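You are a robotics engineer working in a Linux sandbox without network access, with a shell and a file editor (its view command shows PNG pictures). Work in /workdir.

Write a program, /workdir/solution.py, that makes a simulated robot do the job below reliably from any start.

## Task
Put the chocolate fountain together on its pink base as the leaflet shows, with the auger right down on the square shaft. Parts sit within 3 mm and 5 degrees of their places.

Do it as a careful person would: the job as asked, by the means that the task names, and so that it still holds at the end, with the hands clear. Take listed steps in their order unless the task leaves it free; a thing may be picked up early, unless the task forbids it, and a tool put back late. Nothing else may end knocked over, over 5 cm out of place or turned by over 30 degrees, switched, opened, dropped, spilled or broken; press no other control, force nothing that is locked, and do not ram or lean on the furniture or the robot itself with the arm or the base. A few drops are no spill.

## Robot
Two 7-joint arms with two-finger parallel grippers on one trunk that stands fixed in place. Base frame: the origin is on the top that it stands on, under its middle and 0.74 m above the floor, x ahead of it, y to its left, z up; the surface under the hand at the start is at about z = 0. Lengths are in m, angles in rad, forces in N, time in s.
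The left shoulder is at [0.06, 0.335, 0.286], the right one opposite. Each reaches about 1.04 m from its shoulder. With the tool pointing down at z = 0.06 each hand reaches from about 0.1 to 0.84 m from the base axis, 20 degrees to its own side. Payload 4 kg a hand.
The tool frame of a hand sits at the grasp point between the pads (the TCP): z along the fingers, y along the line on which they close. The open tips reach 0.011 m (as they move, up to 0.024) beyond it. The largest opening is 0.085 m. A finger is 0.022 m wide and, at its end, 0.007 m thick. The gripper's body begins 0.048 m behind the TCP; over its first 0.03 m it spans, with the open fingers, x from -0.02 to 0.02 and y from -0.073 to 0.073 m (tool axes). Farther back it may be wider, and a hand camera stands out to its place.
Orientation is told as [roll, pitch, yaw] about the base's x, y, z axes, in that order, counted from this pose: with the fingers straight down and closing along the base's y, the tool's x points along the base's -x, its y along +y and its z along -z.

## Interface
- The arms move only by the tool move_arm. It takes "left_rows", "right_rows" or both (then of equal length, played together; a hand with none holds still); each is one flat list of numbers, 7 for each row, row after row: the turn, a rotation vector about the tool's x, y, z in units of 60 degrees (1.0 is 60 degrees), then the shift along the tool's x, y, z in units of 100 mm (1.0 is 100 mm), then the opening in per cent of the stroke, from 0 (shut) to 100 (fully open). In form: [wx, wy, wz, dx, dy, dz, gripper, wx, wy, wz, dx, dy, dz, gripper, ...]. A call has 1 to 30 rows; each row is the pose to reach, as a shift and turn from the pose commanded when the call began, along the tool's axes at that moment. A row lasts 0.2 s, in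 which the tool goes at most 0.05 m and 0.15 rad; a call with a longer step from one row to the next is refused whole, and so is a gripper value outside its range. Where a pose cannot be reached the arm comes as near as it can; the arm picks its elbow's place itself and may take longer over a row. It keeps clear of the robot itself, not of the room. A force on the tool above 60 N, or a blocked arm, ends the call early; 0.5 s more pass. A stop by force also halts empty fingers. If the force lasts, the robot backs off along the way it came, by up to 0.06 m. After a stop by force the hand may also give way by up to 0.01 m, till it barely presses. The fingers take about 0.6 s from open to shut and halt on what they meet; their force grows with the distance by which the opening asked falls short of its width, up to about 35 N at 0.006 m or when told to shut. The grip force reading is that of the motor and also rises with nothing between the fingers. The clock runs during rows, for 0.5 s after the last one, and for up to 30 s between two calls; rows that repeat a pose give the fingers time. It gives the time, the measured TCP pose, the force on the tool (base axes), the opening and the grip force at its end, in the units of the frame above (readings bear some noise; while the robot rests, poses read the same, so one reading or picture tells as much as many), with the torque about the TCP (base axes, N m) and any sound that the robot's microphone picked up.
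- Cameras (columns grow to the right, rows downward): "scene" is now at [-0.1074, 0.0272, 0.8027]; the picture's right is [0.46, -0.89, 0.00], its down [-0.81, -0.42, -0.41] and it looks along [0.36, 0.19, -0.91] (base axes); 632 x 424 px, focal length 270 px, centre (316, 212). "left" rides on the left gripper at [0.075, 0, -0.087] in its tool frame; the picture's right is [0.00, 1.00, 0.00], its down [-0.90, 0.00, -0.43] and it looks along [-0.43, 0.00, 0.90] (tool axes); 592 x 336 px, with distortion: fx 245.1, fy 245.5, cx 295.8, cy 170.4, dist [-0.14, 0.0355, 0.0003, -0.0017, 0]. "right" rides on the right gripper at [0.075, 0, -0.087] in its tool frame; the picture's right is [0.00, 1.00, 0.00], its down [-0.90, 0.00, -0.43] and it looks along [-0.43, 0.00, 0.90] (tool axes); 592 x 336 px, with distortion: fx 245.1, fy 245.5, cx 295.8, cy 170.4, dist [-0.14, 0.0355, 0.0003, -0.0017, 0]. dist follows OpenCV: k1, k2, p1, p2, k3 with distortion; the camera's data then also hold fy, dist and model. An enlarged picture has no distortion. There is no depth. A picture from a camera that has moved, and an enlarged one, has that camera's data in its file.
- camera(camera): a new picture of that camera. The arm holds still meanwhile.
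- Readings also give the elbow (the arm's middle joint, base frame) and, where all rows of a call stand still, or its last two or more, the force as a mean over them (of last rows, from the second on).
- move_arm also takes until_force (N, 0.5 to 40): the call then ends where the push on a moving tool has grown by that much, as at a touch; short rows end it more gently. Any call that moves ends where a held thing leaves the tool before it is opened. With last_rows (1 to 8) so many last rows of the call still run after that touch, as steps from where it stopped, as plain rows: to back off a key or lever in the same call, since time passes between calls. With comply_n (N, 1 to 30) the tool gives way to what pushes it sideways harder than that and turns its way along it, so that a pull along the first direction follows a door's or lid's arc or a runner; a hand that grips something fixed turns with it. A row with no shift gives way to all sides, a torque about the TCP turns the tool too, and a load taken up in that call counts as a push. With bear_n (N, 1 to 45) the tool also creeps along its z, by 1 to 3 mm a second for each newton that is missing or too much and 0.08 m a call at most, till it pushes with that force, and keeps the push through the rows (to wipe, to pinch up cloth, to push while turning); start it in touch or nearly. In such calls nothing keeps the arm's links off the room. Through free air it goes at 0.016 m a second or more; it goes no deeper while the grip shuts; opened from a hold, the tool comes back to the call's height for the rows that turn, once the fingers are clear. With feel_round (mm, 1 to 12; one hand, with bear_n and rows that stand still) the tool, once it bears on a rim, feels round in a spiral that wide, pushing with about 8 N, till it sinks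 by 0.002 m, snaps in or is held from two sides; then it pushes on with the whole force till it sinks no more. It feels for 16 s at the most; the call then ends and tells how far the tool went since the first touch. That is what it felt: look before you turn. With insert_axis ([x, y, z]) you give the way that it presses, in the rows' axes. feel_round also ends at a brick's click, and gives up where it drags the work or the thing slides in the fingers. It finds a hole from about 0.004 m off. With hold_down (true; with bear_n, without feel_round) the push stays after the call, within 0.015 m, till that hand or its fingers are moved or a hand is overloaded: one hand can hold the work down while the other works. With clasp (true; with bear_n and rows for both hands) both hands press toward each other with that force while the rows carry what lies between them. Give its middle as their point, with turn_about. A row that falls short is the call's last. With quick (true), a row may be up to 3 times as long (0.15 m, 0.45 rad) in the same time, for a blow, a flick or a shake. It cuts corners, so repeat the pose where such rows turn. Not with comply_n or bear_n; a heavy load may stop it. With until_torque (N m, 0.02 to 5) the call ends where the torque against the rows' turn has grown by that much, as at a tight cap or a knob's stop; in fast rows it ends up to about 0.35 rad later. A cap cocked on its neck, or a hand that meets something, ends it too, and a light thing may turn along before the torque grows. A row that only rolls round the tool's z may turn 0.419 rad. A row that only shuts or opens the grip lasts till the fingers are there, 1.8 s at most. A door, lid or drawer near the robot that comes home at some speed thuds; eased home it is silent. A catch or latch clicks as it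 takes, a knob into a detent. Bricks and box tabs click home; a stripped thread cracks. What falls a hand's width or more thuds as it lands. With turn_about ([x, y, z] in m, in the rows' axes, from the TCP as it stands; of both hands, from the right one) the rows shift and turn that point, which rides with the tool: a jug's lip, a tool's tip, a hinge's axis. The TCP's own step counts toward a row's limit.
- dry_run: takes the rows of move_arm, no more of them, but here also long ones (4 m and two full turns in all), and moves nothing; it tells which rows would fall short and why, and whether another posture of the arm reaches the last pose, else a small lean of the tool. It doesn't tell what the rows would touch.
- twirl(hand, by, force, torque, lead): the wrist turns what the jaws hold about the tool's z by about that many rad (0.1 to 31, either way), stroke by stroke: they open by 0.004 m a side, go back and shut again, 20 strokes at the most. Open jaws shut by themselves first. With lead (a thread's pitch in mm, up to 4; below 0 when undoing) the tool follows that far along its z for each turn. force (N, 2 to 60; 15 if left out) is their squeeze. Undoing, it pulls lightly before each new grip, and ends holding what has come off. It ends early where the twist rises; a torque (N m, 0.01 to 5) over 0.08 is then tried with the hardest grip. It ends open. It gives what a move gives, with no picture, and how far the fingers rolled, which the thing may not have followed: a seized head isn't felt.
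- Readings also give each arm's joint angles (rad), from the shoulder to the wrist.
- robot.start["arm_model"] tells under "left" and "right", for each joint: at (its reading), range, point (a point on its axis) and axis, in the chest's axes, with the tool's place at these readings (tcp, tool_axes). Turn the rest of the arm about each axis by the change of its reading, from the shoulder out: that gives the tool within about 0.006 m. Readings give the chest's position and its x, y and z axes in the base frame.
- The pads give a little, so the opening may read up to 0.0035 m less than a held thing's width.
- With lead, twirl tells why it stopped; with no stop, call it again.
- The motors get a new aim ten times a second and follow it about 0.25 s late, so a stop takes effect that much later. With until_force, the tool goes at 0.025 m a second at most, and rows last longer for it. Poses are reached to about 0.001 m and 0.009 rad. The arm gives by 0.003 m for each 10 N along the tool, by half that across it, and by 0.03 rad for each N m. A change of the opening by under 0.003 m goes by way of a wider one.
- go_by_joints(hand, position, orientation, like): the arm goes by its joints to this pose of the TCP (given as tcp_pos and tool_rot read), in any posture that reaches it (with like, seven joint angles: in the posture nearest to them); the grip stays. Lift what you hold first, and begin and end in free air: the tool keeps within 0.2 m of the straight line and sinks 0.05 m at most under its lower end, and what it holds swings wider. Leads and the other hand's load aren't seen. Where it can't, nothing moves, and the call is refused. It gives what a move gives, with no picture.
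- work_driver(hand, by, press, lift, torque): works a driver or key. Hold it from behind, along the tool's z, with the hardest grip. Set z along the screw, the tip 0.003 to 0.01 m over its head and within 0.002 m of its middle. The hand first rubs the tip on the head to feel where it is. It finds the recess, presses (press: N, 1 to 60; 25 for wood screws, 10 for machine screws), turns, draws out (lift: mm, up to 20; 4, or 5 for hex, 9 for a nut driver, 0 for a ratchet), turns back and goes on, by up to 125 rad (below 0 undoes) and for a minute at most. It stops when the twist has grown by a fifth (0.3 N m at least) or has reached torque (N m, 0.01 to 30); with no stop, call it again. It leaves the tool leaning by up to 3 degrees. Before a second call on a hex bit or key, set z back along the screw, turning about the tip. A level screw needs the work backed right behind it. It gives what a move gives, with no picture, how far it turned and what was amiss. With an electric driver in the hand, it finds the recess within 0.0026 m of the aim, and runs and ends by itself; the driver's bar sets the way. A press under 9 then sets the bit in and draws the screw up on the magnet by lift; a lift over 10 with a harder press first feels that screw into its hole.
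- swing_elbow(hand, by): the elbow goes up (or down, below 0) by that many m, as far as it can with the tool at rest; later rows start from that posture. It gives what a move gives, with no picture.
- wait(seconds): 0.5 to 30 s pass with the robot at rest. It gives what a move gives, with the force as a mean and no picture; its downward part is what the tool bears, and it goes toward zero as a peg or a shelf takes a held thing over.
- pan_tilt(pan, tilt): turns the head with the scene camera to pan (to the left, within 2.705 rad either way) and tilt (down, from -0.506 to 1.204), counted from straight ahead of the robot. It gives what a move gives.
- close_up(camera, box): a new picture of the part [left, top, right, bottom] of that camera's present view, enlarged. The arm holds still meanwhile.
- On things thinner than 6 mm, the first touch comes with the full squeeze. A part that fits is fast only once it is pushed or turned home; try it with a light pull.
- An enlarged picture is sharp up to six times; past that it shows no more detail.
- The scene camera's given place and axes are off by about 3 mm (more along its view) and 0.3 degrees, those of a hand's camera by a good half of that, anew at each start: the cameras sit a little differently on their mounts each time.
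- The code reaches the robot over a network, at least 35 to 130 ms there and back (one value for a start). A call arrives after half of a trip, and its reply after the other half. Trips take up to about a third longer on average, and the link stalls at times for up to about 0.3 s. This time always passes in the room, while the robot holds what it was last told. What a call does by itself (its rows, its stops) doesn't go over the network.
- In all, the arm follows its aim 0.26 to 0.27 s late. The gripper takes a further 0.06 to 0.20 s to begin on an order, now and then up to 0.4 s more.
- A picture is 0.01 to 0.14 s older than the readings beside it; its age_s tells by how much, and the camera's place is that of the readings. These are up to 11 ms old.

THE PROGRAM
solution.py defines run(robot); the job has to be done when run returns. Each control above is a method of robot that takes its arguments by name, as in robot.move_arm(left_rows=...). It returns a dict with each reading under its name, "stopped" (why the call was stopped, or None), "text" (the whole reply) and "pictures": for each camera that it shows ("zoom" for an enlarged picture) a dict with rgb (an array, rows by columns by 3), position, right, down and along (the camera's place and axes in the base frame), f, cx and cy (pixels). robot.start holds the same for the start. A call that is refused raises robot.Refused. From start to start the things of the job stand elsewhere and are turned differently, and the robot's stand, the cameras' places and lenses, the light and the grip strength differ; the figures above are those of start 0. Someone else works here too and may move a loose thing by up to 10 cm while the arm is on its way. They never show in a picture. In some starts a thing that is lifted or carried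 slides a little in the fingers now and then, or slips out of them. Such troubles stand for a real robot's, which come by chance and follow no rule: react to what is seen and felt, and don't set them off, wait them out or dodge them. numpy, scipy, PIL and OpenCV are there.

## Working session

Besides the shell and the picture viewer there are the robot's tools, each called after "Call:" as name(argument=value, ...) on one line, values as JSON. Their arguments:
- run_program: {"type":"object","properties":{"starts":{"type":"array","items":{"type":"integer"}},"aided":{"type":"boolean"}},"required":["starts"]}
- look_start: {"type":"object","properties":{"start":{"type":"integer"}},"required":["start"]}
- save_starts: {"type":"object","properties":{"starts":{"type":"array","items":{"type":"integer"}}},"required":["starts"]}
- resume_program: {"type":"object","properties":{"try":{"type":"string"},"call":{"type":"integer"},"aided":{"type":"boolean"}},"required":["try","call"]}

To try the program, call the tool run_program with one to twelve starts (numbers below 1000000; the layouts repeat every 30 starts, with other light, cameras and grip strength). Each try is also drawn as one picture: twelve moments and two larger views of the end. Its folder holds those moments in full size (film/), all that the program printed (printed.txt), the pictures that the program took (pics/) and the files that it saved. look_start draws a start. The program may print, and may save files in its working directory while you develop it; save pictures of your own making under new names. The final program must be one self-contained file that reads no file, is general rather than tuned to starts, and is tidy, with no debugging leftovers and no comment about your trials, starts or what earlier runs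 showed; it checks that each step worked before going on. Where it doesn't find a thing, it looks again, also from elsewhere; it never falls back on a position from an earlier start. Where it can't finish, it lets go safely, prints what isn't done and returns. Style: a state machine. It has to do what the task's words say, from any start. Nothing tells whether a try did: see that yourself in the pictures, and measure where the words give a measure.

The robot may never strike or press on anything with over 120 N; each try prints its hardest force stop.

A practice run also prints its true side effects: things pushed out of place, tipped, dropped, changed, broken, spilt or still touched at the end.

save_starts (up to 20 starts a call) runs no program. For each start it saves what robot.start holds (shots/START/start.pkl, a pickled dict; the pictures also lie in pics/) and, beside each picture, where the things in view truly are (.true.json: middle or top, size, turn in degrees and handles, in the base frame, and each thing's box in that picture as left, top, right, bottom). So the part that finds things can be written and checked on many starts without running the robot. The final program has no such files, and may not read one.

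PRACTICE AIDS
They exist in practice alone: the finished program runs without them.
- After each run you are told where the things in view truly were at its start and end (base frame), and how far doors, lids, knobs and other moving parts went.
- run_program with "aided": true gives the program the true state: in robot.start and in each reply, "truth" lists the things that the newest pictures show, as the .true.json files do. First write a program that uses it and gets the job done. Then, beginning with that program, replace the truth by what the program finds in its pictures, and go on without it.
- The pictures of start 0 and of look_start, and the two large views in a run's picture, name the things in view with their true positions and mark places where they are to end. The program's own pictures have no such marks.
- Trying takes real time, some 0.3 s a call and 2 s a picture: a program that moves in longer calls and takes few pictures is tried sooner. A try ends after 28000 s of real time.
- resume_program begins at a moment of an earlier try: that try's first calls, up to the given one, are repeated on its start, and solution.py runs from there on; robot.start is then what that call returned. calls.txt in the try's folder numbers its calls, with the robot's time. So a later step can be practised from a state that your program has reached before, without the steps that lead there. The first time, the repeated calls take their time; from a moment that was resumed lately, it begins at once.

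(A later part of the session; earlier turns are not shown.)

```bash
cd /workdir; ls; wc -l src/*.py; cat dev/mk.sh dev/build.sh dev/mki.sh; cat dev/ed.py
```

```text
__pycache__
dev
pics
runs
shots
solution.py
src
start0
   112 src/a_base.py
   244 src/b_parts.py
   234 src/c_vision.py
   177 src/d_arm.py
   108 src/e_rig.py
   283 src/f_plan.py
   154 src/g_find.py
   198 src/h_eyes.py
   468 src/i_job.py
  1978 total
#!/bin/sh
cd /workdir && sh dev/build.sh && cat dev/full.py dev/wrap.py > solution.py && python -m py_compile solution.py && wc -l dev/full.py
#!/bin/sh
cd /workdir && cat src/*.py > dev/full.py && python -m py_compile dev/full.py
#!/bin/sh
# usage: mki.sh "{layout: [(step index, share of flight), ...]}"
cd /workdir && sh dev/mk.sh && cat dev/inj.py >> solution.py && echo "_INJ=$1" >> solution.py && python -m py_compile solution.py
def sub(p,*pairs):
    p='/workdir/src/'+p; s=open(p).read()
    for a,b in pairs:
        assert s.count(a)==1,(p,a,s.count(a)); s=s.replace(a,b)
    open(p,'w').write(s)
def cut(p,a,b,new=''):
    p='/workdir/src/'+p; s=open(p).read(); i=s.index(a); j=s.index(b,i) if b else len(s); open(p,'w').write(s[:i]+new+s[j:])
```

```bash
cd /workdir; cat src/a_base.py src/b_parts.py
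```

```text
"""Put the chocolate fountain together on its pink base, in the leaflet's order.

Every part is a solid of revolution with a few ribs, so it is found and measured by fitting the
edges of its model to the pictures. A planner picks hand, grasp and posture for each part, and a
state machine fetches it, lowers it by touch and checks that it sits.
Lengths are in m and angles in rad; only the parts' drawings are written in mm.
"""
from collections import Counter
from contextlib import suppress
from dataclasses import dataclass, replace
from functools import lru_cache

import cv2
import numpy as np
from scipy.optimize import least_squares
from scipy.sparse.csgraph import shortest_path
from scipy.spatial.transform import Rotation

MM = 1e-3
DEG = np.pi / 180
HANDS = ("left", "right")
UP = np.array([0.0, 0.0, 1.0])
FINGERS_DOWN = np.diag([-1.0, 1.0, -1.0])


def other(hand):
    return HANDS[1 - HANDS.index(hand)]


class GiveUp(Exception):
    """The job cannot go on."""


class Dropped(Exception):
    """The part has left the fingers."""


# ---------------------------------------------------------------- frames

def turn(vector):
    """Rotation matrices for rotation vectors of any leading shape."""
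    vector = np.asarray(vector, float)
    return Rotation.from_rotvec(vector.reshape(-1, 3)).as_matrix().reshape(vector.shape + (3,))


def turn_of(matrix):
    return Rotation.from_matrix(matrix.reshape(-1, 3, 3)).as_rotvec().reshape(matrix.shape[:-1])


def about_z(angle):
    return turn(np.multiply.outer(angle, UP))


def frame(place=(0, 0, 0), axes=np.eye(3)):
    place, axes = np.asarray(place, float), np.asarray(axes, float)
    pose = np.zeros(np.broadcast_shapes(place.shape[:-1], axes.shape[:-2]) + (4, 4))
    pose[..., :3, :3], pose[..., :3, 3], pose[..., 3, 3] = axes, place, 1
    return pose


def upright(x, y, z=0.0, yaw=0.0):
    return frame(np.stack(np.broadcast_arrays(x, y, z), -1), about_z(yaw))


def shifted(pose, by):
    return frame(pose[..., :3, 3] + by, pose[..., :3, :3])


def carry(pose, points):
    return points @ np.swapaxes(pose[..., :3, :3], -1, -2) + pose[..., None, :3, 3]


def local(pose, points):
    return (points - pose[..., None, :3, 3]) @ pose[..., :3, :3]


def blend(start, end, share):
    """The pose that lies the given share of the way from one pose to another."""
    swing = turn_of(start[:3, :3].T @ end[:3, :3])
    return frame(start[:3, 3] + np.multiply.outer(share, end[:3, 3] - start[:3, 3]),
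                 start[:3, :3] @ turn(np.multiply.outer(share, swing)))


def yaw_of(pose):
    return np.arctan2(pose[..., 1, 0] - pose[..., 0, 1], pose[..., 0, 0] + pose[..., 1, 1])


def lean_of(pose):
    return np.arccos(np.clip(pose[2, 2], -1, 1))


def apart(one, other):
    return np.linalg.norm(one[:2, 3] - other[:2, 3])


def offset(one, other):
    """How far and by what angle two poses differ."""
    return np.linalg.norm(one[:3, 3] - other[:3, 3]), np.linalg.norm(turn_of(one[:3, :3].T @ other[:3, :3]))


def wrap(angle, period=2 * np.pi):
    return (angle + period / 2) % period - period / 2


def unit(vectors):
    return vectors / (np.linalg.norm(vectors, axis=-1, keepdims=True) + 1e-12)


def polar(radius, angle, height):
    return np.stack(np.broadcast_arrays(radius * np.cos(angle), radius * np.sin(angle), height), -1)


# ---------------------------------------------------------------- the parts

CELL = 0.25
AURA = 130


def lookup(image, columns, rows):
    return image[np.clip(rows + 0.5, 0, image.shape[0] - 1).astype(np.int32),
                 np.clip(columns + 0.5, 0, image.shape[1] - 1).astype(np.int32)]


def stroke(corners, step=1.0):
    """Points along a line through the corners (mm), and its direction at each."""
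    corners = np.asarray(corners, float)
    points, ways = [], []
    for start, end in zip(corners, corners[1:]):
        count = max(1, round(np.linalg.norm(end - start) / step))
        points.append(start + np.outer((np.arange(count) + 0.5) / count, end - start))
        ways.append(np.tile(unit(end - start), (count, 1)))
    return np.vstack(points), np.vstack(ways)


def section_map(outline, size):
    cells = np.zeros(size, np.uint8)
    cv2.fillPoly(cells, [np.round((np.array(outline) / CELL - 0.5) * 16).astype(np.int32)], 1, shift=4)
    return cells.astype(bool)


@dataclass
class Ribs:
    """What breaks a part's roundness: count equal features, with the edges of one of them."""
    count: int
    lines: list
    section: list = None
    covers: object = None


@dataclass(eq=False)
class Part:
    """A solid of revolution: its half section (r, z), the circles and walls that show as edges."""
    name: str
    section: list
    rings: list
    walls: list
    ribs: Ribs = None

    def __post_init__(self):
        self.corners = corners = np.array(self.section + (self.ribs and self.ribs.section or []), float)
        self.radius, self.height = corners.max(0) * MM
        self.size = max(self.radius, self.height / 2)
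        self.period = 2 * np.pi / self.ribs.count if self.ribs else 0.0
        size = (corners.max(0)[::-1] / CELL + 2).astype(int)
        self.body = section_map(self.section, size)
        self.rib_body = section_map(self.ribs.section, size) if self.ribs and self.ribs.section else None
        air = np.ones((round(self.height / MM) + 2 * AURA, round(self.radius / MM) + AURA), np.uint8)
        for outline in filter(None, (self.section, self.ribs and self.ribs.section)):
            cv2.fillPoly(air, [np.rint(np.add(outline, (0, AURA))).astype(np.int32)], 0)
        self.aura = cv2.distanceTransform(air, cv2.DIST_L2, cv2.DIST_MASK_PRECISE) * MM
        hull = cv2.approxPolyDP(cv2.convexHull(corners.astype(np.float32)), 2, True)[:, 0]
        self.skin = np.vstack([polar(r, np.linspace(0, 2 * np.pi, 1 + int(r / 4.5), endpoint=False), z)
                               for r, z in np.vstack([hull, stroke(np.vstack([hull, hull[:1]]), 40)[0]])]) * MM

    def middle(self, pose):
        return pose[..., :3, 3] + pose[..., :3, 2] * self.height / 2

    def placed(self, middles, axes):
        return frame(middles - axes[..., 2] * self.height / 2, axes)

    def stature(self, axes):
        """How high the middle is above the lowest point."""
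        r, z = self.corners.T * MM
        return (np.hypot(axes[..., 2, :1], axes[..., 2, 1:2]) * r - axes[..., 2, 2:] * (z - self.height / 2)).max(-1)

    def distance(self, points):
        """How far points in the part's frame are from it, with its ribs taken as going all round."""
        return lookup(self.aura, np.hypot(points[..., 0], points[..., 1]) / MM, points[..., 2] / MM + AURA)

    def contains(self, points):
        x, y, z = np.moveaxis(points / MM, -1, 0)
        r = np.hypot(x, y)
        row, column = np.floor(z / CELL).astype(int), (r / CELL).astype(int)
        near = (row >= 0) & (row < self.body.shape[0]) & (column < self.body.shape[1])
        inside = np.zeros(r.shape, bool)
        inside[near] = self.body[row[near], column[near]]
        if self.rib_body is not None:
            near[near] = self.rib_body[row[near], column[near]]
            inside[near] |= self.ribs.covers(r[near], wrap(np.arctan2(y[near], x[near]), self.period), z[near])
        return inside

    def hides(self, points, eye, skip=0.0):
        """Whether the part stands between points and an eye, all in its own frame."""
        way = unit(eye - points)
        flat = np.maximum((way[:, :2] ** 2).sum(1), 1e-9)
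        middle = -(points[:, :2] * way[:, :2]).sum(1) / flat
        spread = middle ** 2 - ((points[:, :2] ** 2).sum(1) - self.radius ** 2) / flat
        half = np.sqrt(np.maximum(spread, 0))
        ends = np.sort((np.array([[0], [self.height]]) - points[:, 2]) / (way[:, 2] + 1e-9), 0)
        first = np.maximum(np.maximum(middle - half, ends[0]), skip)
        last = np.minimum(middle + half, ends[1])
        hidden = np.zeros(len(points), bool)
        rays = np.flatnonzero((spread > 0) & (last > first))
        if len(rays):
            steps = np.linspace(first[rays], last[rays], int((last - first)[rays].max() / (0.8 * MM)) + 2)
            hidden[rays] = self.contains(points[rays] + steps[..., None] * way[rays]).any(0)
        return hidden

    def edges(self, eye, step):
        """The edge points that an eye sees, their directions, and which belong to the ribs."""
        step, (x, y, z) = step / MM, eye / MM
        points, ways = [], []
        for r, height in self.rings:
            angle = np.linspace(0, 2 * np.pi, max(10, int(2 * np.pi * r / step)), endpoint=False)
            points.append(polar(r, angle, height))
            ways.append(polar(1, angle + np.pi / 2, 0))
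        for wall in self.walls:
            at, along = stroke(wall, step)
            cosine = (at[:, 0] + along[:, 0] * (z - at[:, 1]) / along[:, 1]) / (np.hypot(x, y) + 1e-9)
            at, along, cosine = (v[abs(cosine) < 1] for v in (at, along, cosine))
            for side in (1, -1):
                angle = np.arctan2(y, x) + side * np.arccos(cosine)
                points.append(polar(at[:, 0], angle, at[:, 1]))
                ways.append(polar(along[:, 0], angle, along[:, 1]))
        round_count = sum(map(len, points))
        for line in self.ribs.lines if self.ribs else ():
            at, along = stroke(line, step)
            for axes in about_z(np.arange(self.ribs.count) * self.period):
                points.append(at @ axes.T)
                ways.append(along @ axes.T)
        points, ways = np.vstack(points) * MM, np.vstack(ways)
        ribbed = np.arange(len(points)) >= round_count
        sight = unit(eye - points)
        across = np.cross(sight, ways)
        aside = 0.45 * MM * unit(across)
        seen = ~(self.hides(points + aside, eye, 0.7 * MM) & self.hides(points - aside, eye, 0.7 * MM))
        seen &= np.linalg.norm(across, axis=1) > 0.25
        return points[seen], ways[seen], ribbed[seen]


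def arc(radius, half, height, count=4):
    return list(polar(radius, np.linspace(-half, half, count), height))


def tier(name, rim, collar, bore, top):
    shoulder = top - 12
    angle = np.linspace(0, 87, 13) * DEG
    dome = list(zip(collar + (rim - collar) * np.cos(angle), 2 + (shoulder - 1.5) * np.sin(angle)))
    section = [(rim, 0)] + dome + [(collar, shoulder), (collar, top), (bore, top), (bore, shoulder - 1.5), (rim - 12, 10),
                                   (rim - 2, 0)]
    return Part(name, section, [(rim, 0), (collar, top), (bore, top), (bore, shoulder - 1.5)],
                [dome, [(collar, shoulder), (collar, top)]])


def shaft():
    lines = [[(4, 4, 69), (4, 4, 81)], [(4, -4, 81), (4, 4, 81), (2.2, 2.2, 84), (2.2, -2.2, 84)]]
    return Ribs(4, lines, [(0, 69), (5.7, 69), (5.7, 81), (3.1, 84), (0, 84)],
                lambda r, angle, z: r * np.cos(angle) < np.interp(z, (81, 84), (4, 2.2)))


def lugs(inner=26.3, outer=30.3, half=15 * DEG, foot=2.6, top=19.5):
    lines = [arc(outer, half, top), arc(inner, half, top)]
    for side in (half, -half):
        lines += [polar(np.array([outer, outer, inner, inner]), side, np.array([foot, top, top, foot]))]
    return Ribs(4, lines, [(inner, foot), (outer, foot), (outer, top), (inner, top)],
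                lambda r, angle, z: abs(angle) < half)


def flight(turns, radius=13.0):
    """Points on the upper face of the auger's flight, so many turns on from its upper end."""
    return polar(radius, (2 * turns + 1) * np.pi, 132 + 17.2 * turns)


def flights(thick=1.2):
    edge = flight(np.linspace(-6.5, 0, 200))
    foot, top = edge[0, 2] - thick, edge[-1, 2]
    return Ribs(1, [edge, edge - thick * UP, flight(0, np.array([5, 13]))], [(4, foot), (13, foot), (13, top), (4, top)],
                lambda r, angle, z: (flight(angle / (2 * np.pi) - 0.5)[..., 2] - z) % 17.2 < thick)


def windows(radius=24.7, size=4.5, height=7.0):
    angle = np.linspace(0, 2 * np.pi, 11)
    return Ribs(4, [polar(radius, size * np.cos(angle) / radius, height + size * np.sin(angle))])


def fins(half=1.1):
    section = [(7.5, 0), (19.5, 0), (21.5, 3), (21.5, 4.5), (7.5, 7.5)]
    lines = [[(r, side, z) for r, z in section] for side in (half, -half)]
    return Ribs(6, lines + [[(21.5, -half, 4), (21.5, half, 4)]], section,
                lambda r, angle, z: r * abs(np.sin(angle)) < half)


BASE = Part("base", [(0, 0), (70, 0), (70, 8), (66.2, 50), (60, 56.4), (8.8, 56.4), (8.8, 68), (7.4, 69.4), (0, 69.4)],
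            [(66.2, 50), (60, 56.4), (8.8, 56.4), (7.4, 69.4)], [[(70, 8), (66.2, 50)], [(8.8, 56.4), (8.8, 68)]], shaft())
BASIN = Part("basin", [(9.3, 0), (68, 0), (82.7, 35.8), (79.7, 35.8), (66, 2.6), (12.4, 2.6), (12.4, 11.7), (9.3, 11.7)],
             [(82.7, 35.8), (79.7, 35.8), (68, 0), (66, 2.6), (12.4, 11.7), (9.3, 11.7)], [[(68, 0), (82.7, 35.8)]], lugs())
AUGER = Part("auger", [(0, 0), (13, 0), (13, 3), (8.8, 4), (8.8, 17), (4.7, 18), (4.7, 139), (2.6, 143), (2.6, 164),
                       (1.2, 166), (0, 166)], [(13, 0), (13, 3), (2.6, 164), (1.2, 166)],
             [[(8.8, 4), (8.8, 17)], [(4.7, 18), (4.7, 139), (2.6, 143), (2.6, 164)]], flights())
STOREYS = [(24.7, 0, 62), (22.7, 62, 96), (20.3, 96, 129), (18.0, 129, 155)]
TOWER = Part("tower", [(15, 0)] + [(r, z) for r, low, high in STOREYS for z in (low, high - 1)] + [(17.3, 155), (15, 155)],
             [(24.7, 0), (15, 155), (17.3, 155)] + [(r, high - 1) for r, low, high in STOREYS[:3]],
             [[(r, low), (r, high - 1)] for r, low, high in STOREYS], windows())
LARGE = tier("large tier", 58.1, 26.4, 23.3, 35)
MIDDLE = tier("middle tier", 47.6, 23.9, 20.9, 32)
SMALL = tier("small tier", 36.6, 21.4, 18.4, 29)
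CROWN = Part("crown", [(18.5, 0), (21.8, 0), (21.8, 9.5), (24.9, 12.6), (27.6, 28), (25, 28), (22.3, 11.5), (14.4, 11.5),
                       (14.4, 9.5), (18.5, 9.5)], [(27.6, 28), (25, 28), (22.3, 11.5), (14.4, 11.5), (21.8, 0), (24.9, 12.6)],
             [[(21.8, 0), (21.8, 9.5)], [(24.9, 12.6), (27.6, 28)]])
STABILISER = Part("stabiliser", [(0, 0), (8, 0), (8, 29.5), (4.5, 33), (0, 33)], [(8, 29.5), (4.5, 33)],
                  [[(8, 0), (8, 29.5)]], fins())
SLIM = (AUGER, STABILISER)
FLAT = (0, 180)
RESTS = {AUGER: (0, 90), TOWER: (0, 91.5, 180), CROWN: (0, 78, 180), STABILISER: (0, 114, 180)}
PARTS = (BASE, BASIN, AUGER, TOWER, LARGE, MIDDLE, SMALL, CROWN, STABILISER)


@dataclass(frozen=True)
class Step:
    """One step of the leaflet. Heights are in mm; seat and entry are those of the part's foot above the table."""
    part: Part
    seat: float          # where it ends
    entry: float         # where it begins to slip over what is there already
    width: float         # between the fingers
    fingertip: float     # the fingers' lowest point above its foot
    tilts: tuple         # the least, the best and the greatest angle (degrees) between fingers and axis
    steady: float        # the lean (degrees) from which it still falls back on its foot
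    waists: tuple        # heights and widths at which it can be pinched when it has fallen over
    slack: float = 30    # by how much the fingers open wider on their way to it

    @property
    def spread(self):
        return min(STROKE, (self.width + self.slack) * MM)


STEPS = (Step(BASIN, 56.4, 84, 59.5, 6.5, (0, 0, 45), 30, ()),
         Step(AUGER, 69.4, 84, 26, 103, (0, 0, 90), 0, ((75, 26), (114, 26), (40, 26))),
         Step(TOWER, 59.7, 235.4, 36, 131, (0, 0, 90), 0, ((79, 45.4), (112, 40.6), (42, 49.4), (142, 36))),
         Step(LARGE, 100, 235.4, 52.5, 24.5, (56, 62, 70), 55, ((31, 52.5),)),
         Step(MIDDLE, 138, 235.4, 47.5, 21.5, (46, 55, 70), 55, ((28, 47.5),)),
         Step(SMALL, 172.5, 235.4, 42.5, 18.5, (0, 0, 65), 50, ((25, 42.5), (1.5, 73.2))),
         Step(CROWN, 205, 235.4, 55.4, 12, (0, 0, 65), 38, ((26, 55.4), (5, 43.6))),
         Step(STABILISER, 218, 235.4, 16, 18, (0, 0, 65), 30, ((23, 16),)))
SEATS = {step.part: step.seat for step in STEPS}
```

```bash
cd /workdir; cat src/c_vision.py
```

```text
# ---------------------------------------------------------------- pictures

def camera_pose(data):
    return frame(data["position"], turn(turn_of(np.column_stack([data["right"], data["down"], data["along"]]))))


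class View:
    """A camera's geometry, corrected by what is known of its mount's error."""

    def __init__(self, data, given, mount):
        self.size = np.array(data["rgb"].shape[1::-1])
        self.focal = np.array([data["f"], data.get("fy", data["f"])], float)
        self.centre = np.array([data["cx"], data["cy"]]) - 0.5
        self.lens, self.given = data.get("dist"), given
        self.set_mount(mount)

    def set_mount(self, mount):
        self.pose = self.given @ frame(mount[:3], turn(mount[3:]))
        self.eye = self.pose[:3, 3]

    def project(self, points):
        seen = (points - self.eye) @ self.pose[:3, :3]
        flat = seen[..., :2] / np.maximum(seen[..., 2:], 1e-3)
        if self.lens is not None:
            k1, k2, p1, p2 = self.lens[:4]
            flat = np.clip(flat, -3, 3)
            x, y, r2 = flat[..., 0], flat[..., 1], (flat ** 2).sum(-1)
            flat = flat * (1 + k1 * r2 + k2 * r2 ** 2)[..., None] + np.stack(
                [2 * p1 * x * y + p2 * (r2 + 2 * x * x), 2 * p2 * x * y + p1 * (r2 + 2 * y * y)], -1)
        return self.centre + self.focal * flat

    def trace(self, poses, points, ways):
        """The pixels of a thing's edge points, and the edges' normals there."""
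        pixels = self.project(carry(poses, points))
        return pixels, unit(self.project(carry(poses, points + ways * 0.1 * MM)) - pixels)[..., ::-1] * (-1, 1)

    def shows(self, points, border=3):
        pixels = self.project(points)
        return ((pixels >= border) & (pixels < self.size - border)).all(-1)

    def faces(self, points):
        return (points - self.eye) @ self.pose[:3, 2] > 0.03

    def grain(self, point):
        """How much of the world one pixel spans at a point."""
        return max((point - self.eye) @ self.pose[:3, 2], 0.02) / self.focal[0]


class Picture(View):
    def __init__(self, data, mount):
        super().__init__(data, camera_pose(data), mount)
        self.tones = cv2.GaussianBlur(np.log(data["rgb"].astype(np.float32) + 20), (0, 0), 0.7)
        green = cv2.GaussianBlur(np.log(data["rgb"] + np.float32(8)) @ np.float32((-0.7, 1, -0.3)), (0, 0), 1)
        self.hue = green - np.percentile(green, 90)
        self.green = np.clip((self.hue + 0.14) / 0.08, 0, 1)
        self.novel, self.unknown = np.ones_like(green), 1 - self.green

    def table_at(self, points):
        """How much the picture looks like the green table at these points, from 0 to 1."""
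        return lookup(self.green, *np.moveaxis(self.project(points), -1, 0))

    def cover(self, *things):
        """A mask of the pixels within the outline of some convex things, each given by its points."""
        mask = np.zeros(self.green.shape, np.uint8)
        for points in filter(len, things):
            cv2.fillConvexPoly(mask, cv2.convexHull(np.clip(self.project(points), -9000, 9000).astype(np.int32)), 1)
        return mask

    def sample(self, image, pixels):
        pixels = pixels.astype(np.float32)
        return cv2.remap(image, pixels[..., 0], pixels[..., 1], cv2.INTER_LINEAR, borderMode=cv2.BORDER_REPLICATE)


def edge_field(tones, blur):
    """Each pixel's edge as a complex number: its sureness, at twice the angle of its normal."""
    slope = (cv2.Sobel(tones, cv2.CV_32F, 1, 0) + 1j * cv2.Sobel(tones, cv2.CV_32F, 0, 1)) / 8
    doubled = (slope * slope).mean(-1)
    doubled /= abs(doubled) + 0.015 ** 2
    return cv2.GaussianBlur(doubled.real, (0, 0), blur) + 1j * cv2.GaussianBlur(doubled.imag, (0, 0), blur)


class Edges:
    """A picture's edges, on a coarser scale."""

    def __init__(self, picture, shrink, blur):
        self.shrink = min(1.0, shrink)
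        tones, novel = (cv2.resize(image, None, fx=self.shrink, fy=self.shrink, interpolation=cv2.INTER_AREA)
                        for image in (picture.tones, picture.novel))
        self.field = np.pad((edge_field(tones, blur) * novel ** 2)[1:-1, 1:-1], 1)

    def agreement(self, pixels, normals):
        """From 1 where an edge with that normal runs through the pixel, to -1 where one runs across."""
        pixels = (pixels + 0.5) * self.shrink - 0.5
        return (lookup(self.field, pixels[..., 0], pixels[..., 1]) * (normals[..., 0] - 1j * normals[..., 1]) ** 2).real


@dataclass
class Fit:
    """A part's pose in a picture, and the edge points (in the part's frame) that bear it out."""
    picture: Picture
    pose: np.ndarray
    match: float = 0.0
    cover: float = 0.0
    rib_match: float = 0.0
    points: np.ndarray = None
    normals: np.ndarray = None
    pixels: np.ndarray = None
    rise: float = 0.0

    def sound(self):
        return self.match > 0.36 and self.cover > 0.25

    def misses(self, pose):
        return ((self.picture.project(carry(pose, self.points)) - self.pixels) * self.normals).sum(-1)


class Fitter:
    """Fits one part to one picture. hidden(points, eye) tells what other things cover."""

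    def __init__(self, picture, part, pose, hidden):
        self.picture, self.part, self.hidden = picture, part, hidden
        self.grain = picture.grain(part.middle(pose))
        self.edges = Edges(picture, self.grain / (0.5 * MM), 0.7)

    def outline(self, pose, step):
        """The visible edge points, their normals in the picture, which are ribs, and the share in view."""
        points, ways, ribbed = self.part.edges(local(pose, self.picture.eye)[0], step)
        placed = carry(pose, points)
        seen = self.picture.shows(placed) & ~self.hidden(placed, self.picture.eye)
        return points[seen], self.picture.trace(pose, points[seen], ways[seen])[1], ribbed[seen], seen.mean()

    def best_of(self, pose, changes, ribs_only=False):
        """Of the poses pose @ changes, the one whose edges agree best with the picture, and its score."""
        points, normals, ribbed, _ = self.outline(pose, max(2 * MM, self.part.radius / 12) if not ribs_only else MM)
        if ribs_only:
            points, normals = points[ribbed], normals[ribbed]
        scores = self.edges.agreement(self.picture.project(carry(pose @ changes, points)), normals).sum(-1) / (len(points) + 10)
        return scores.max(), pose @ changes[scores.argmax()]

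    def search(self, pose, reach, turns=1, depth=0.0):
        """The best pose on a grid across the part's axis and to some depth along it, in so many turns about it."""
        step = max(0.7 * MM, self.grain)
        across, along = (np.arange(-(span // size), span // size + 1) * size for span, size in ((reach, step), (depth, 2 * step)))
        grid = upright(*(v.ravel() for v in np.meshgrid(across, across, along)))
        tries = [self.best_of(pose @ upright(0, 0, 0, k * self.part.period / turns), grid) for k in range(turns)]
        return max(tries, key=lambda found: found[0])[1]

    def search_turn(self, pose, turns=30):
        tries = [self.best_of(pose @ upright(0, 0, 0, yaw), np.eye(4)[None], True)
                 for yaw in np.arange(turns) * self.part.period / turns]
        return max(tries, key=lambda found: found[0])[1]

    def edge_offsets(self, pixels, normals, reach):
        """How far along each normal the likeliest edge lies (pixels), and whether there is one."""
        span = int(reach * 1.5) + 2
        ticks = np.arange(-span - 1, span + 2.0)
        strip = sum(self.picture.sample(self.picture.tones, pixels[:, None] + ticks[:, None] * normals[:, None]
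                                        + side * normals[:, None, ::-1] * (1, -1)) for side in (-1.5, 0, 1.5)) / 3
        slope = np.sqrt(((strip[:, 2:] - strip[:, :-2]) ** 2).mean(-1)) / 2
        before, here, after = slope[:, :-2], slope[:, 1:-1], slope[:, 2:]
        peak = (here > before) & (here >= after) & (here > 0.012) & (here > 0.2 * slope.max(1, keepdims=True))
        offset = ticks[2:-2] + 0.5 * (after - before) / np.maximum(2 * here - before - after, 1e-6)
        merit = peak * here / (here + 0.03) * np.exp(-0.5 * (offset / reach) ** 2)
        choice = np.arange(len(pixels)), merit.argmax(1)
        return offset[choice], merit[choice] > 0.02

    def lay_out(self, pose, ribs):
        self.points, self.normals, self.ribbed, self.cover = self.outline(pose, max(MM, 2 * self.grain))
        self.used = ~self.ribbed | ribs
        return self.used.sum() >= 20

    def pull(self, poses, reach):
        """For each laid-out point at the first pose: the offset of its edge, how the other poses move it, and its reach."""
        reach = max(reach / self.grain, 1.0)
        pixels = self.picture.project(carry(poses, self.points))
        offsets, found = self.edge_offsets(pixels[0], self.normals, reach)
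        moves = ((pixels[1:] - pixels[0]) * self.normals).sum(-1).T
        return offsets[found & self.used], moves[found & self.used], np.full((found & self.used).sum(), reach)

    def judge(self, pose):
        pixels = self.picture.project(carry(pose, self.points))
        offsets, found = self.edge_offsets(pixels, self.normals, max(0.3 * MM / self.grain, 1.0))
        good = found & (abs(offsets) < max(0.35 * MM / self.grain, 0.8))
        sure, kept = good * np.clip(self.edges.agreement(pixels, self.normals) * 3, 0, 1), good & self.used
        return Fit(self.picture, pose, sure[self.used].mean(), self.cover, sure[self.ribbed].sum() / (self.ribbed.sum() + 5),
                   self.points[kept], self.normals[kept], (pixels + offsets[:, None] * self.normals)[kept])

    def standing(self, pose, reach):
        """Fits the part as standing on the plane of the pose, within reach of it."""
        slim = self.part in SLIM
        found = self.search(self.search(pose, reach, 6 if slim else 1), 0.002, 12 if slim else 1, 0.003 * (self.part is not AUGER))
        fit = refine([self], found, (0.01, 0.01, 0.001, 0, 0, 0.5 * slim), slim)
        if fit.sound() and self.part.ribs and not slim:
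            ribbed = refine([self], self.search_turn(fit.pose), (0, 0, 0, 0, 0, 0.1), True)
            fit.points = carry(np.linalg.inv(ribbed.pose) @ fit.pose, fit.points)
            fit.pose, fit.rib_match = ribbed.pose, ribbed.rib_match
        if fit.sound():
            sight = carry(fit.pose, fit.points).mean(0) - self.picture.eye
            fit.rise = (fit.pose - pose)[:3, 3] @ pose[:3, 2]
            fit.pose = shifted(fit.pose, -fit.rise * sight * (sight @ pose[:3, 2]) / ((sight @ pose[:3, 2]) ** 2 + 0.02 * sight @ sight))
        return fit


def refine(fitters, pose, slack, ribs, reaches=(1.2, 1.0, 0.7, 0.5, 0.4, 0.3)):
    """Draws a part's model onto the edges of some pictures. slack: how freely it may shift and turn about its middle."""
    slack, change, half = np.array(slack, float), np.zeros(6), upright(0, 0, fitters[0].part.height / 2)
    free = np.flatnonzero(slack)
    stiffness, nudges = np.diag(slack[free] ** -2.0), np.vstack([np.zeros(6), 1e-5 * np.eye(6)[free]])

    def changed(change):
        return pose @ half @ frame(change[..., :3], turn(change[..., 3:])) @ np.linalg.inv(half)

    for index, reach in enumerate(reaches):
        if index % 3 == 0:
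            seeing = [fitter for fitter in fitters if fitter.lay_out(changed(change), ribs)]
            if not seeing:
                return Fit(fitters[0].picture, pose)
        offsets, moves, widths = map(np.concatenate, zip(*(fitter.pull(changed(change + nudges), reach * MM) for fitter in seeing)))
        slopes, step = moves / 1e-5, np.zeros(len(free))
        for _ in range(4):
            weights = 0.25 / (1 + (2 * (offsets - slopes @ step) / widths) ** 2) ** 2
            step = np.linalg.solve(slopes.T * weights @ slopes + stiffness, slopes.T @ (weights * offsets) - stiffness @ change[free])
        change[free] += step
    fits = [fitter.judge(changed(change)) for fitter in seeing]
    covers = [fit.cover for fit in fits]
    return replace(fits[0], match=np.average([fit.match for fit in fits], weights=covers), cover=sum(covers) / len(fitters))


def tumbled(fitters, pose, shift, swing):
    """Fits a part that may lie anyhow, about so far and by about such an angle from a pose."""
    slim = fitters[0].part in SLIM
    return refine(fitters, pose, (shift, shift, shift, swing, swing, 0.5 * slim), slim, (3, 3, 2.5, 2, 2, 1.5, 1.5, 1.2, 1, 0.7, 0.5, 0.3))
```

```bash
cd /workdir; cat src/d_arm.py src/e_rig.py
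```

```text
# ---------------------------------------------------------------- the arms and the room

STROKE = 0.085
PAD_HALF = 0.011
PAD_BALLS = 16
LINK_BALLS = 12


def tip_reach(opening):
    """How far beyond the TCP the fingers end; they grow longer as they shut."""
    return np.interp(opening, (0.026, 0.04, 0.055, 0.07, STROKE), (0.0225, 0.0215, 0.02, 0.0165, 0.011))


def hand_balls(opening):
    """Balls (x, y, z, radius) in the tool frame that fill pads, finger links, palm, camera and wrist."""
    half, tip = opening / 2, tip_reach(opening)
    balls = [(x, side * (half + 0.004), tip - back, 0.006)
             for side in (1, -1) for x in (0.006, -0.006) for back in (0.006, 0.016, 0.026, 0.036)]
    for side in (1, -1):
        balls += [(0, side * (half + 0.015), tip - 0.045, 0.016), (0, side * (half / 2 + 0.033), -0.06, 0.02),
                  (0, side * 0.04, -0.085, 0.021), (0, side * (half / 2 + 0.006), -0.06, 0.02),
                  (0.062, side * 0.03, -0.152, 0.023)]
    balls += [(0, 0, -0.073, 0.025), (-0.044, 0, -0.094, 0.017), (-0.044, 0, -0.11, 0.017), (0.085, 0, -0.099, 0.02),
              (0.06, 0, -0.12, 0.016), (0.062, 0, -0.152, 0.023), (0, 0, -0.112, 0.041), (0, 0, -0.145, 0.045)]
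    return np.array(balls + [(0, 0, -back, 0.053) for back in (0.185, 0.225, 0.265, 0.31)])


def grasps(step, yaw, tilt):
    """Tool poses in the part's frame, leaning by tilt with the camera uppermost."""
    axes = turn(np.multiply.outer(tilt, (0, 1, 0))) @ FINGERS_DOWN
    corner = polar(PAD_HALF * np.cos(2 * tilt), 0, step.fingertip * MM)
    return upright(0, 0, 0, yaw) @ frame(corner - axes @ (-PAD_HALF, 0, tip_reach(step.width * MM)), axes)


def pinches(step, yaw, tilt, bite):
    """Tool poses from any side of the part, with the fingertips so far past its axis."""
    axes = about_z(yaw) @ turn(np.multiply.outer(tilt, (0, 1, 0))) @ FINGERS_DOWN
    return backed(frame(UP * step.fingertip * MM, axes), tip_reach(step.width * MM) - bite)


def backed(tool, by):
    return tool @ upright(0, 0, -by)


def dread(gap, wanted):
    """A cost that grows from nothing at the wanted gap to one at none, and is endless beyond."""
    return np.where(gap > 0, np.clip(1 - gap / wanted, 0, 1) ** 2, np.inf)


def from_line(points, start, end):
    way = np.subtract(end, start)
    share = np.clip((points - start) @ way / (way @ way), 0, 1)
    return np.linalg.norm(points - start - share[..., None] * way, axis=-1)


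class Arm:
    """One arm's kinematics, for many postures at once."""

    def __init__(self, model, chest):
        self.rest = np.array(model["at"])
        self.low, self.high = np.transpose(model["range"])
        self.axes, self.points = unit(np.array(model["axis"])), np.add(model["point"], chest)
        self.tool = frame(np.add(model["tcp"], chest), turn(turn_of(np.transpose(model["tool_axes"]))))
        self.foot = self.points[0] * (1, 1, 0)
        self.skews = np.cross(np.eye(3), self.axes[:, None])

    def forward(self, joints):
        """The tool's pose, and a point and the direction of each joint's axis."""
        angles = (joints - self.rest)[..., None, None]
        turns = np.eye(3) + np.sin(angles) * self.skews + (1 - np.cos(angles)) * (self.skews @ self.skews)
        axes, place = np.broadcast_to(np.eye(3), joints.shape[:-1] + (3, 3)), 0.0
        points, ways = [], []
        for index, point in enumerate(self.points):
            points.append(axes @ point + place)
            ways.append(axes @ self.axes[index])
            axes = axes @ turns[..., index, :, :]
            place = points[-1] - axes @ point
        return frame(place, axes) @ self.tool, np.stack(points, -2), np.stack(ways, -2)

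    def solve(self, joints, goals, rounds):
        """Steps the postures toward tool poses with the least joint motion; also tells what is left over."""
        for _ in range(rounds):
            tools, points, ways = self.forward(joints)
            place = tools[..., :3, 3]
            error = np.concatenate([3 * (goals[..., :3, 3] - place),
                                    turn_of(goals[..., :3, :3] @ np.swapaxes(tools[..., :3, :3], -1, -2))], -1)
            slopes = np.concatenate([3 * np.cross(ways, place[..., None, :] - points), ways], -1)
            square = np.swapaxes(slopes, -1, -2) @ slopes + 1e-3 * np.eye(6)
            step = (slopes @ np.linalg.solve(square, error[..., None]))[..., 0]
            step /= np.maximum(abs(step).max(-1, keepdims=True) / 0.5, 1)
            joints = np.clip(joints + step, self.low, self.high)
        return joints, np.linalg.norm(error, axis=-1)

    def track(self, joints, paths):
        """The postures along paths of tool poses, and whether each path can be followed."""
        postures, fine = [], True
        for goals in np.swapaxes(paths, 0, 1):
            joints, left = self.solve(joints, goals, 3)
            postures.append(joints)
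            fine = fine & (left < 0.01)
        return np.stack(postures, 1), fine

    def freedom(self, joints):
        """How far a posture is from the nearest joint limit, and from a stretched elbow."""
        return np.minimum(np.minimum(joints - self.low, self.high - joints).min(-1), joints[..., 3] - 0.3)

    def strain(self, postures):
        """The cost of paths that come near a joint limit or a straight wrist."""
        return 3 * dread(self.freedom(postures).min(1) - 0.08, 0.35) + dread(abs(postures[..., 5]).min(1) + 0.01, 0.5)

    def balls(self, joints, opening):
        """Centres and radii of the balls that fill the hand, the forearm and the upper arm."""
        tools, points, _ = self.forward(joints)
        hand = hand_balls(opening)
        shoulder, elbow, wrist = (points[..., None, index, :] for index in (1, 3, 5))
        share = np.linspace(0, 1, LINK_BALLS // 2, endpoint=False)[:, None]
        centres = [carry(tools, hand[:, :3]), elbow + share[::-1] * (wrist - elbow), shoulder + share * (elbow - shoulder)]
        return np.concatenate(centres, -2), np.append(hand[:, 3], np.full(LINK_BALLS, 0.06))


class Room:
    """What is known of the table and of what stands on it."""

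    LEAFLET = np.array([(x, y, z) for x in (-0.21, 0.21) for y, z in ((-0.097, 0), (0.056, 0.265), (0.097, 0))])
    FACES = np.array([(1, 0, 0, 0.21), (-1, 0, 0, 0.21), (0, -0.866, 0.5, 0.085), (0, 0.988, 0.153, 0.096), (0, 0, 1, 0.265)])
    POLE = (((0, 0, 0), (0, 0, 0.17), 0.065), ((0, 0, 0.14), (-0.13, 0, 0.78), 0.04), ((-0.15, 0, 0.8), (-0.1, 0, 0.8), 0.09))

    def __init__(self):
        self.ends = self.far = self.leaflet = None
        self.poses, self.lost = {}, set(PARTS)

    def enter(self, part, pose):
        self.poses[part] = pose
        self.lost.discard(part)

    def floor(self):
        """The height under which something not yet found may stand."""
        return 0.27 if self.leaflet is None else 0.17 if self.lost else 0.0

    def from_leaflet(self, points):
        if self.leaflet is None:
            return np.ones(points.shape[:-1])
        return (local(self.leaflet, points) @ self.FACES[:, :3].T - self.FACES[:, 3]).max(-1)

    def from_parts(self, points, parts):
        gaps = np.ones(points.shape[:-1])
        for part in parts:
            gaps = np.minimum(gaps, part.distance(local(self.poses[part], points)))
        return gaps

    def distance(self, points, but=()):
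        """From everything but the table top and the named parts. Either end of the table may meet a wall."""
        x, y, z = np.moveaxis(points, -1, 0)
        gaps = [y - self.ends[0] + 0.04, self.ends[1] + 0.04 - y, np.maximum(self.far + 0.03 - x, z - 0.33), x + 0.3,
                self.from_leaflet(points), self.from_parts(points, [part for part in self.poses if part not in but])]
        return np.min(gaps + [from_line(points, start, end) - radius for start, end, radius in self.POLE], 0)

    def hides(self, points, eye, but=()):
        """Whether the leaflet, the pole or a known part stands between points and an eye."""
        hidden = np.zeros(len(points), bool)
        if self.leaflet is not None:
            start, end = (local(self.leaflet, v) @ self.FACES[:, :3].T - self.FACES[:, 3] - 0.004 for v in (points, eye))
            share = start / (start - end + 1e-12)
            hidden |= np.where(start > 0, np.where(end > 0, 2, share), 0).max(1) <= np.where(end > 0, share, 1).min(1)
        for part, pose in self.poses.items():
            if part not in but:
                hidden |= part.hides(local(pose, points), local(pose, eye)[0])
        return hidden


def behind_balls(points, eye, centres, radii):
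    way = points - eye
    length = np.linalg.norm(way, axis=1, keepdims=True)
    along = way / length @ (centres - eye).T
    return ((((centres - eye) ** 2).sum(1) - along ** 2 < radii ** 2) & (along > radii) & (along < length)).any(1)


# ---------------------------------------------------------------- the controls

class Rig:
    """The robot's controls and readings, in terms of poses."""

    def __init__(self, robot):
        self.robot, self.now = robot, dict(robot.start)
        self.arms = {hand: Arm(self.now["arm_model"][hand], self.now["chest position"]) for hand in HANDS}
        self.grips = dict.fromkeys(HANDS, 100.0)
        self.wholes = dict(self.now["pictures"])
        self.mounts = {camera: np.zeros(6) for camera in self.wholes}
        self.lenses = {hand: np.linalg.inv(self.tool(hand)) @ camera_pose(self.wholes[hand]) for hand in HANDS}

    def call(self, control, **arguments):
        reply = getattr(self.robot, control)(**arguments)
        self.now.update(reply)
        if "left the tool" in (reply.get("stopped") or ""):
            raise Dropped
        return reply

    def tool(self, hand):
        axes = Rotation.from_euler("xyz", self.now[hand + "_tool_rot"]).as_matrix() @ FINGERS_DOWN
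        return frame(self.now[hand + "_tcp_pos"], axes)

    def joints(self, hand):
        return np.array(self.now[hand + "_joint angles"])

    def opening(self, hand):
        return self.now[hand + "_opening"]

    def force(self, hand):
        return np.array(self.now[hand + "_force"])

    def rows(self, hand, poses):
        steps = np.linalg.inv(self.tool(hand)) @ np.array(poses)
        table = [turn_of(steps[:, :3, :3]) / (60 * DEG), steps[:, :3, 3] * 10, np.full((len(steps), 1), self.grips[hand])]
        return {hand + "_rows": np.hstack(table).ravel().tolist()}

    def play(self, hand, poses, **guard):
        """Runs one row for each pose, and tells whether all of them ran."""
        while len(poses):
            count = 1
            while count < min(30, len(poses)) and offset(self.tool(hand), poses[count])[1] < 2.6:
                count += 1
            if self.call("move_arm", **self.rows(hand, poses[:count]), **guard)["stopped"]:
                return False
            poses = poses[count:]
        return True

    def follow(self, hand, poses, pace=0.025, **guard):
        """Moves the tool through the poses at so much a row, and tells whether nothing stopped it."""
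        rows = [self.tool(hand)]
        for pose in poses:
            distance, angle = offset(rows[-1], pose)
            count = max(1, int(np.ceil(max(distance / pace, angle / min(0.13, 6 * pace)))))
            rows += list(blend(rows[-1], pose, np.arange(1, count + 1) / count))
        return self.play(hand, rows[1:], **guard)

    def shift(self, hand, by, pace, **guard):
        """Moves the tool without a turn, by whole mm: the arm does not resolve less, and would hunt."""
        return self.follow(hand, [shifted(self.tool(hand), np.round(by, 3))], pace, **guard)

    def grip(self, hand, opening):
        self.grips[hand] = float(np.clip(100 * opening / STROKE, 0, 100))
        self.play(hand, [self.tool(hand)] * 2)

    def swing(self, hand, goal, splits=3):
        """Goes straight in the joints to a posture, in stretches that keep the tool near a straight line."""
        start = self.joints(hand)
        tools = self.arms[hand].forward(np.linspace(start, goal, 11))[0]
        places = tools[:, :3, 3]
        direct = (np.linalg.norm(places - np.linspace(places[0], places[-1], 11), axis=1).max() < 0.08
                  and places[:, 2].min() > places[[0, -1], 2].min() - 0.025 and abs(goal - start)[:6].max() < 1.3)
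        if direct or not splits:
            angles = Rotation.from_matrix(tools[-1, :3, :3] @ FINGERS_DOWN).as_euler("xyz")
            try:
                reply = self.call("go_by_joints", hand=hand, position=places[-1].tolist(),
                                  orientation=angles.tolist(), like=goal.tolist())
                return not reply["stopped"] and abs(self.joints(hand) - goal).max() < 0.3
            except self.robot.Refused:
                if not splits:
                    return False
        return self.swing(hand, (start + goal) / 2, splits - 1) and self.swing(hand, goal, splits - 1)

    def view(self, camera):
        """The camera's present geometry, without taking a picture."""
        given = self.tool(camera) @ self.lenses[camera] if camera in HANDS else camera_pose(self.wholes[camera])
        return View(self.wholes[camera], given, self.mounts[camera])

    def picture(self, camera):
        self.wholes[camera] = self.call("camera", camera=camera)["pictures"][camera]
        return Picture(self.wholes[camera], self.mounts[camera])

    def turn_head(self, pan, tilt):
        self.call("pan_tilt", pan=float(pan), tilt=float(tilt))
        return self.picture("scene")

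    def zoom(self, camera, points):
        """An enlarged picture that takes in the points."""
        view = self.view(camera)
        view.set_mount(np.zeros(6))
        pixels = np.clip(view.project(points), 0, view.size)
        size = view.size * np.clip(((np.ptp(pixels, axis=0) + 8) / view.size).max(), 1 / 6, 1)
        corner = np.clip((pixels.min(0) + pixels.max(0) - size) / 2, 0, view.size - size)
        box = np.append(corner, corner + size).round().astype(int).tolist()
        return Picture(self.call("close_up", camera=camera, box=box)["pictures"]["zoom"], self.mounts[camera])
```

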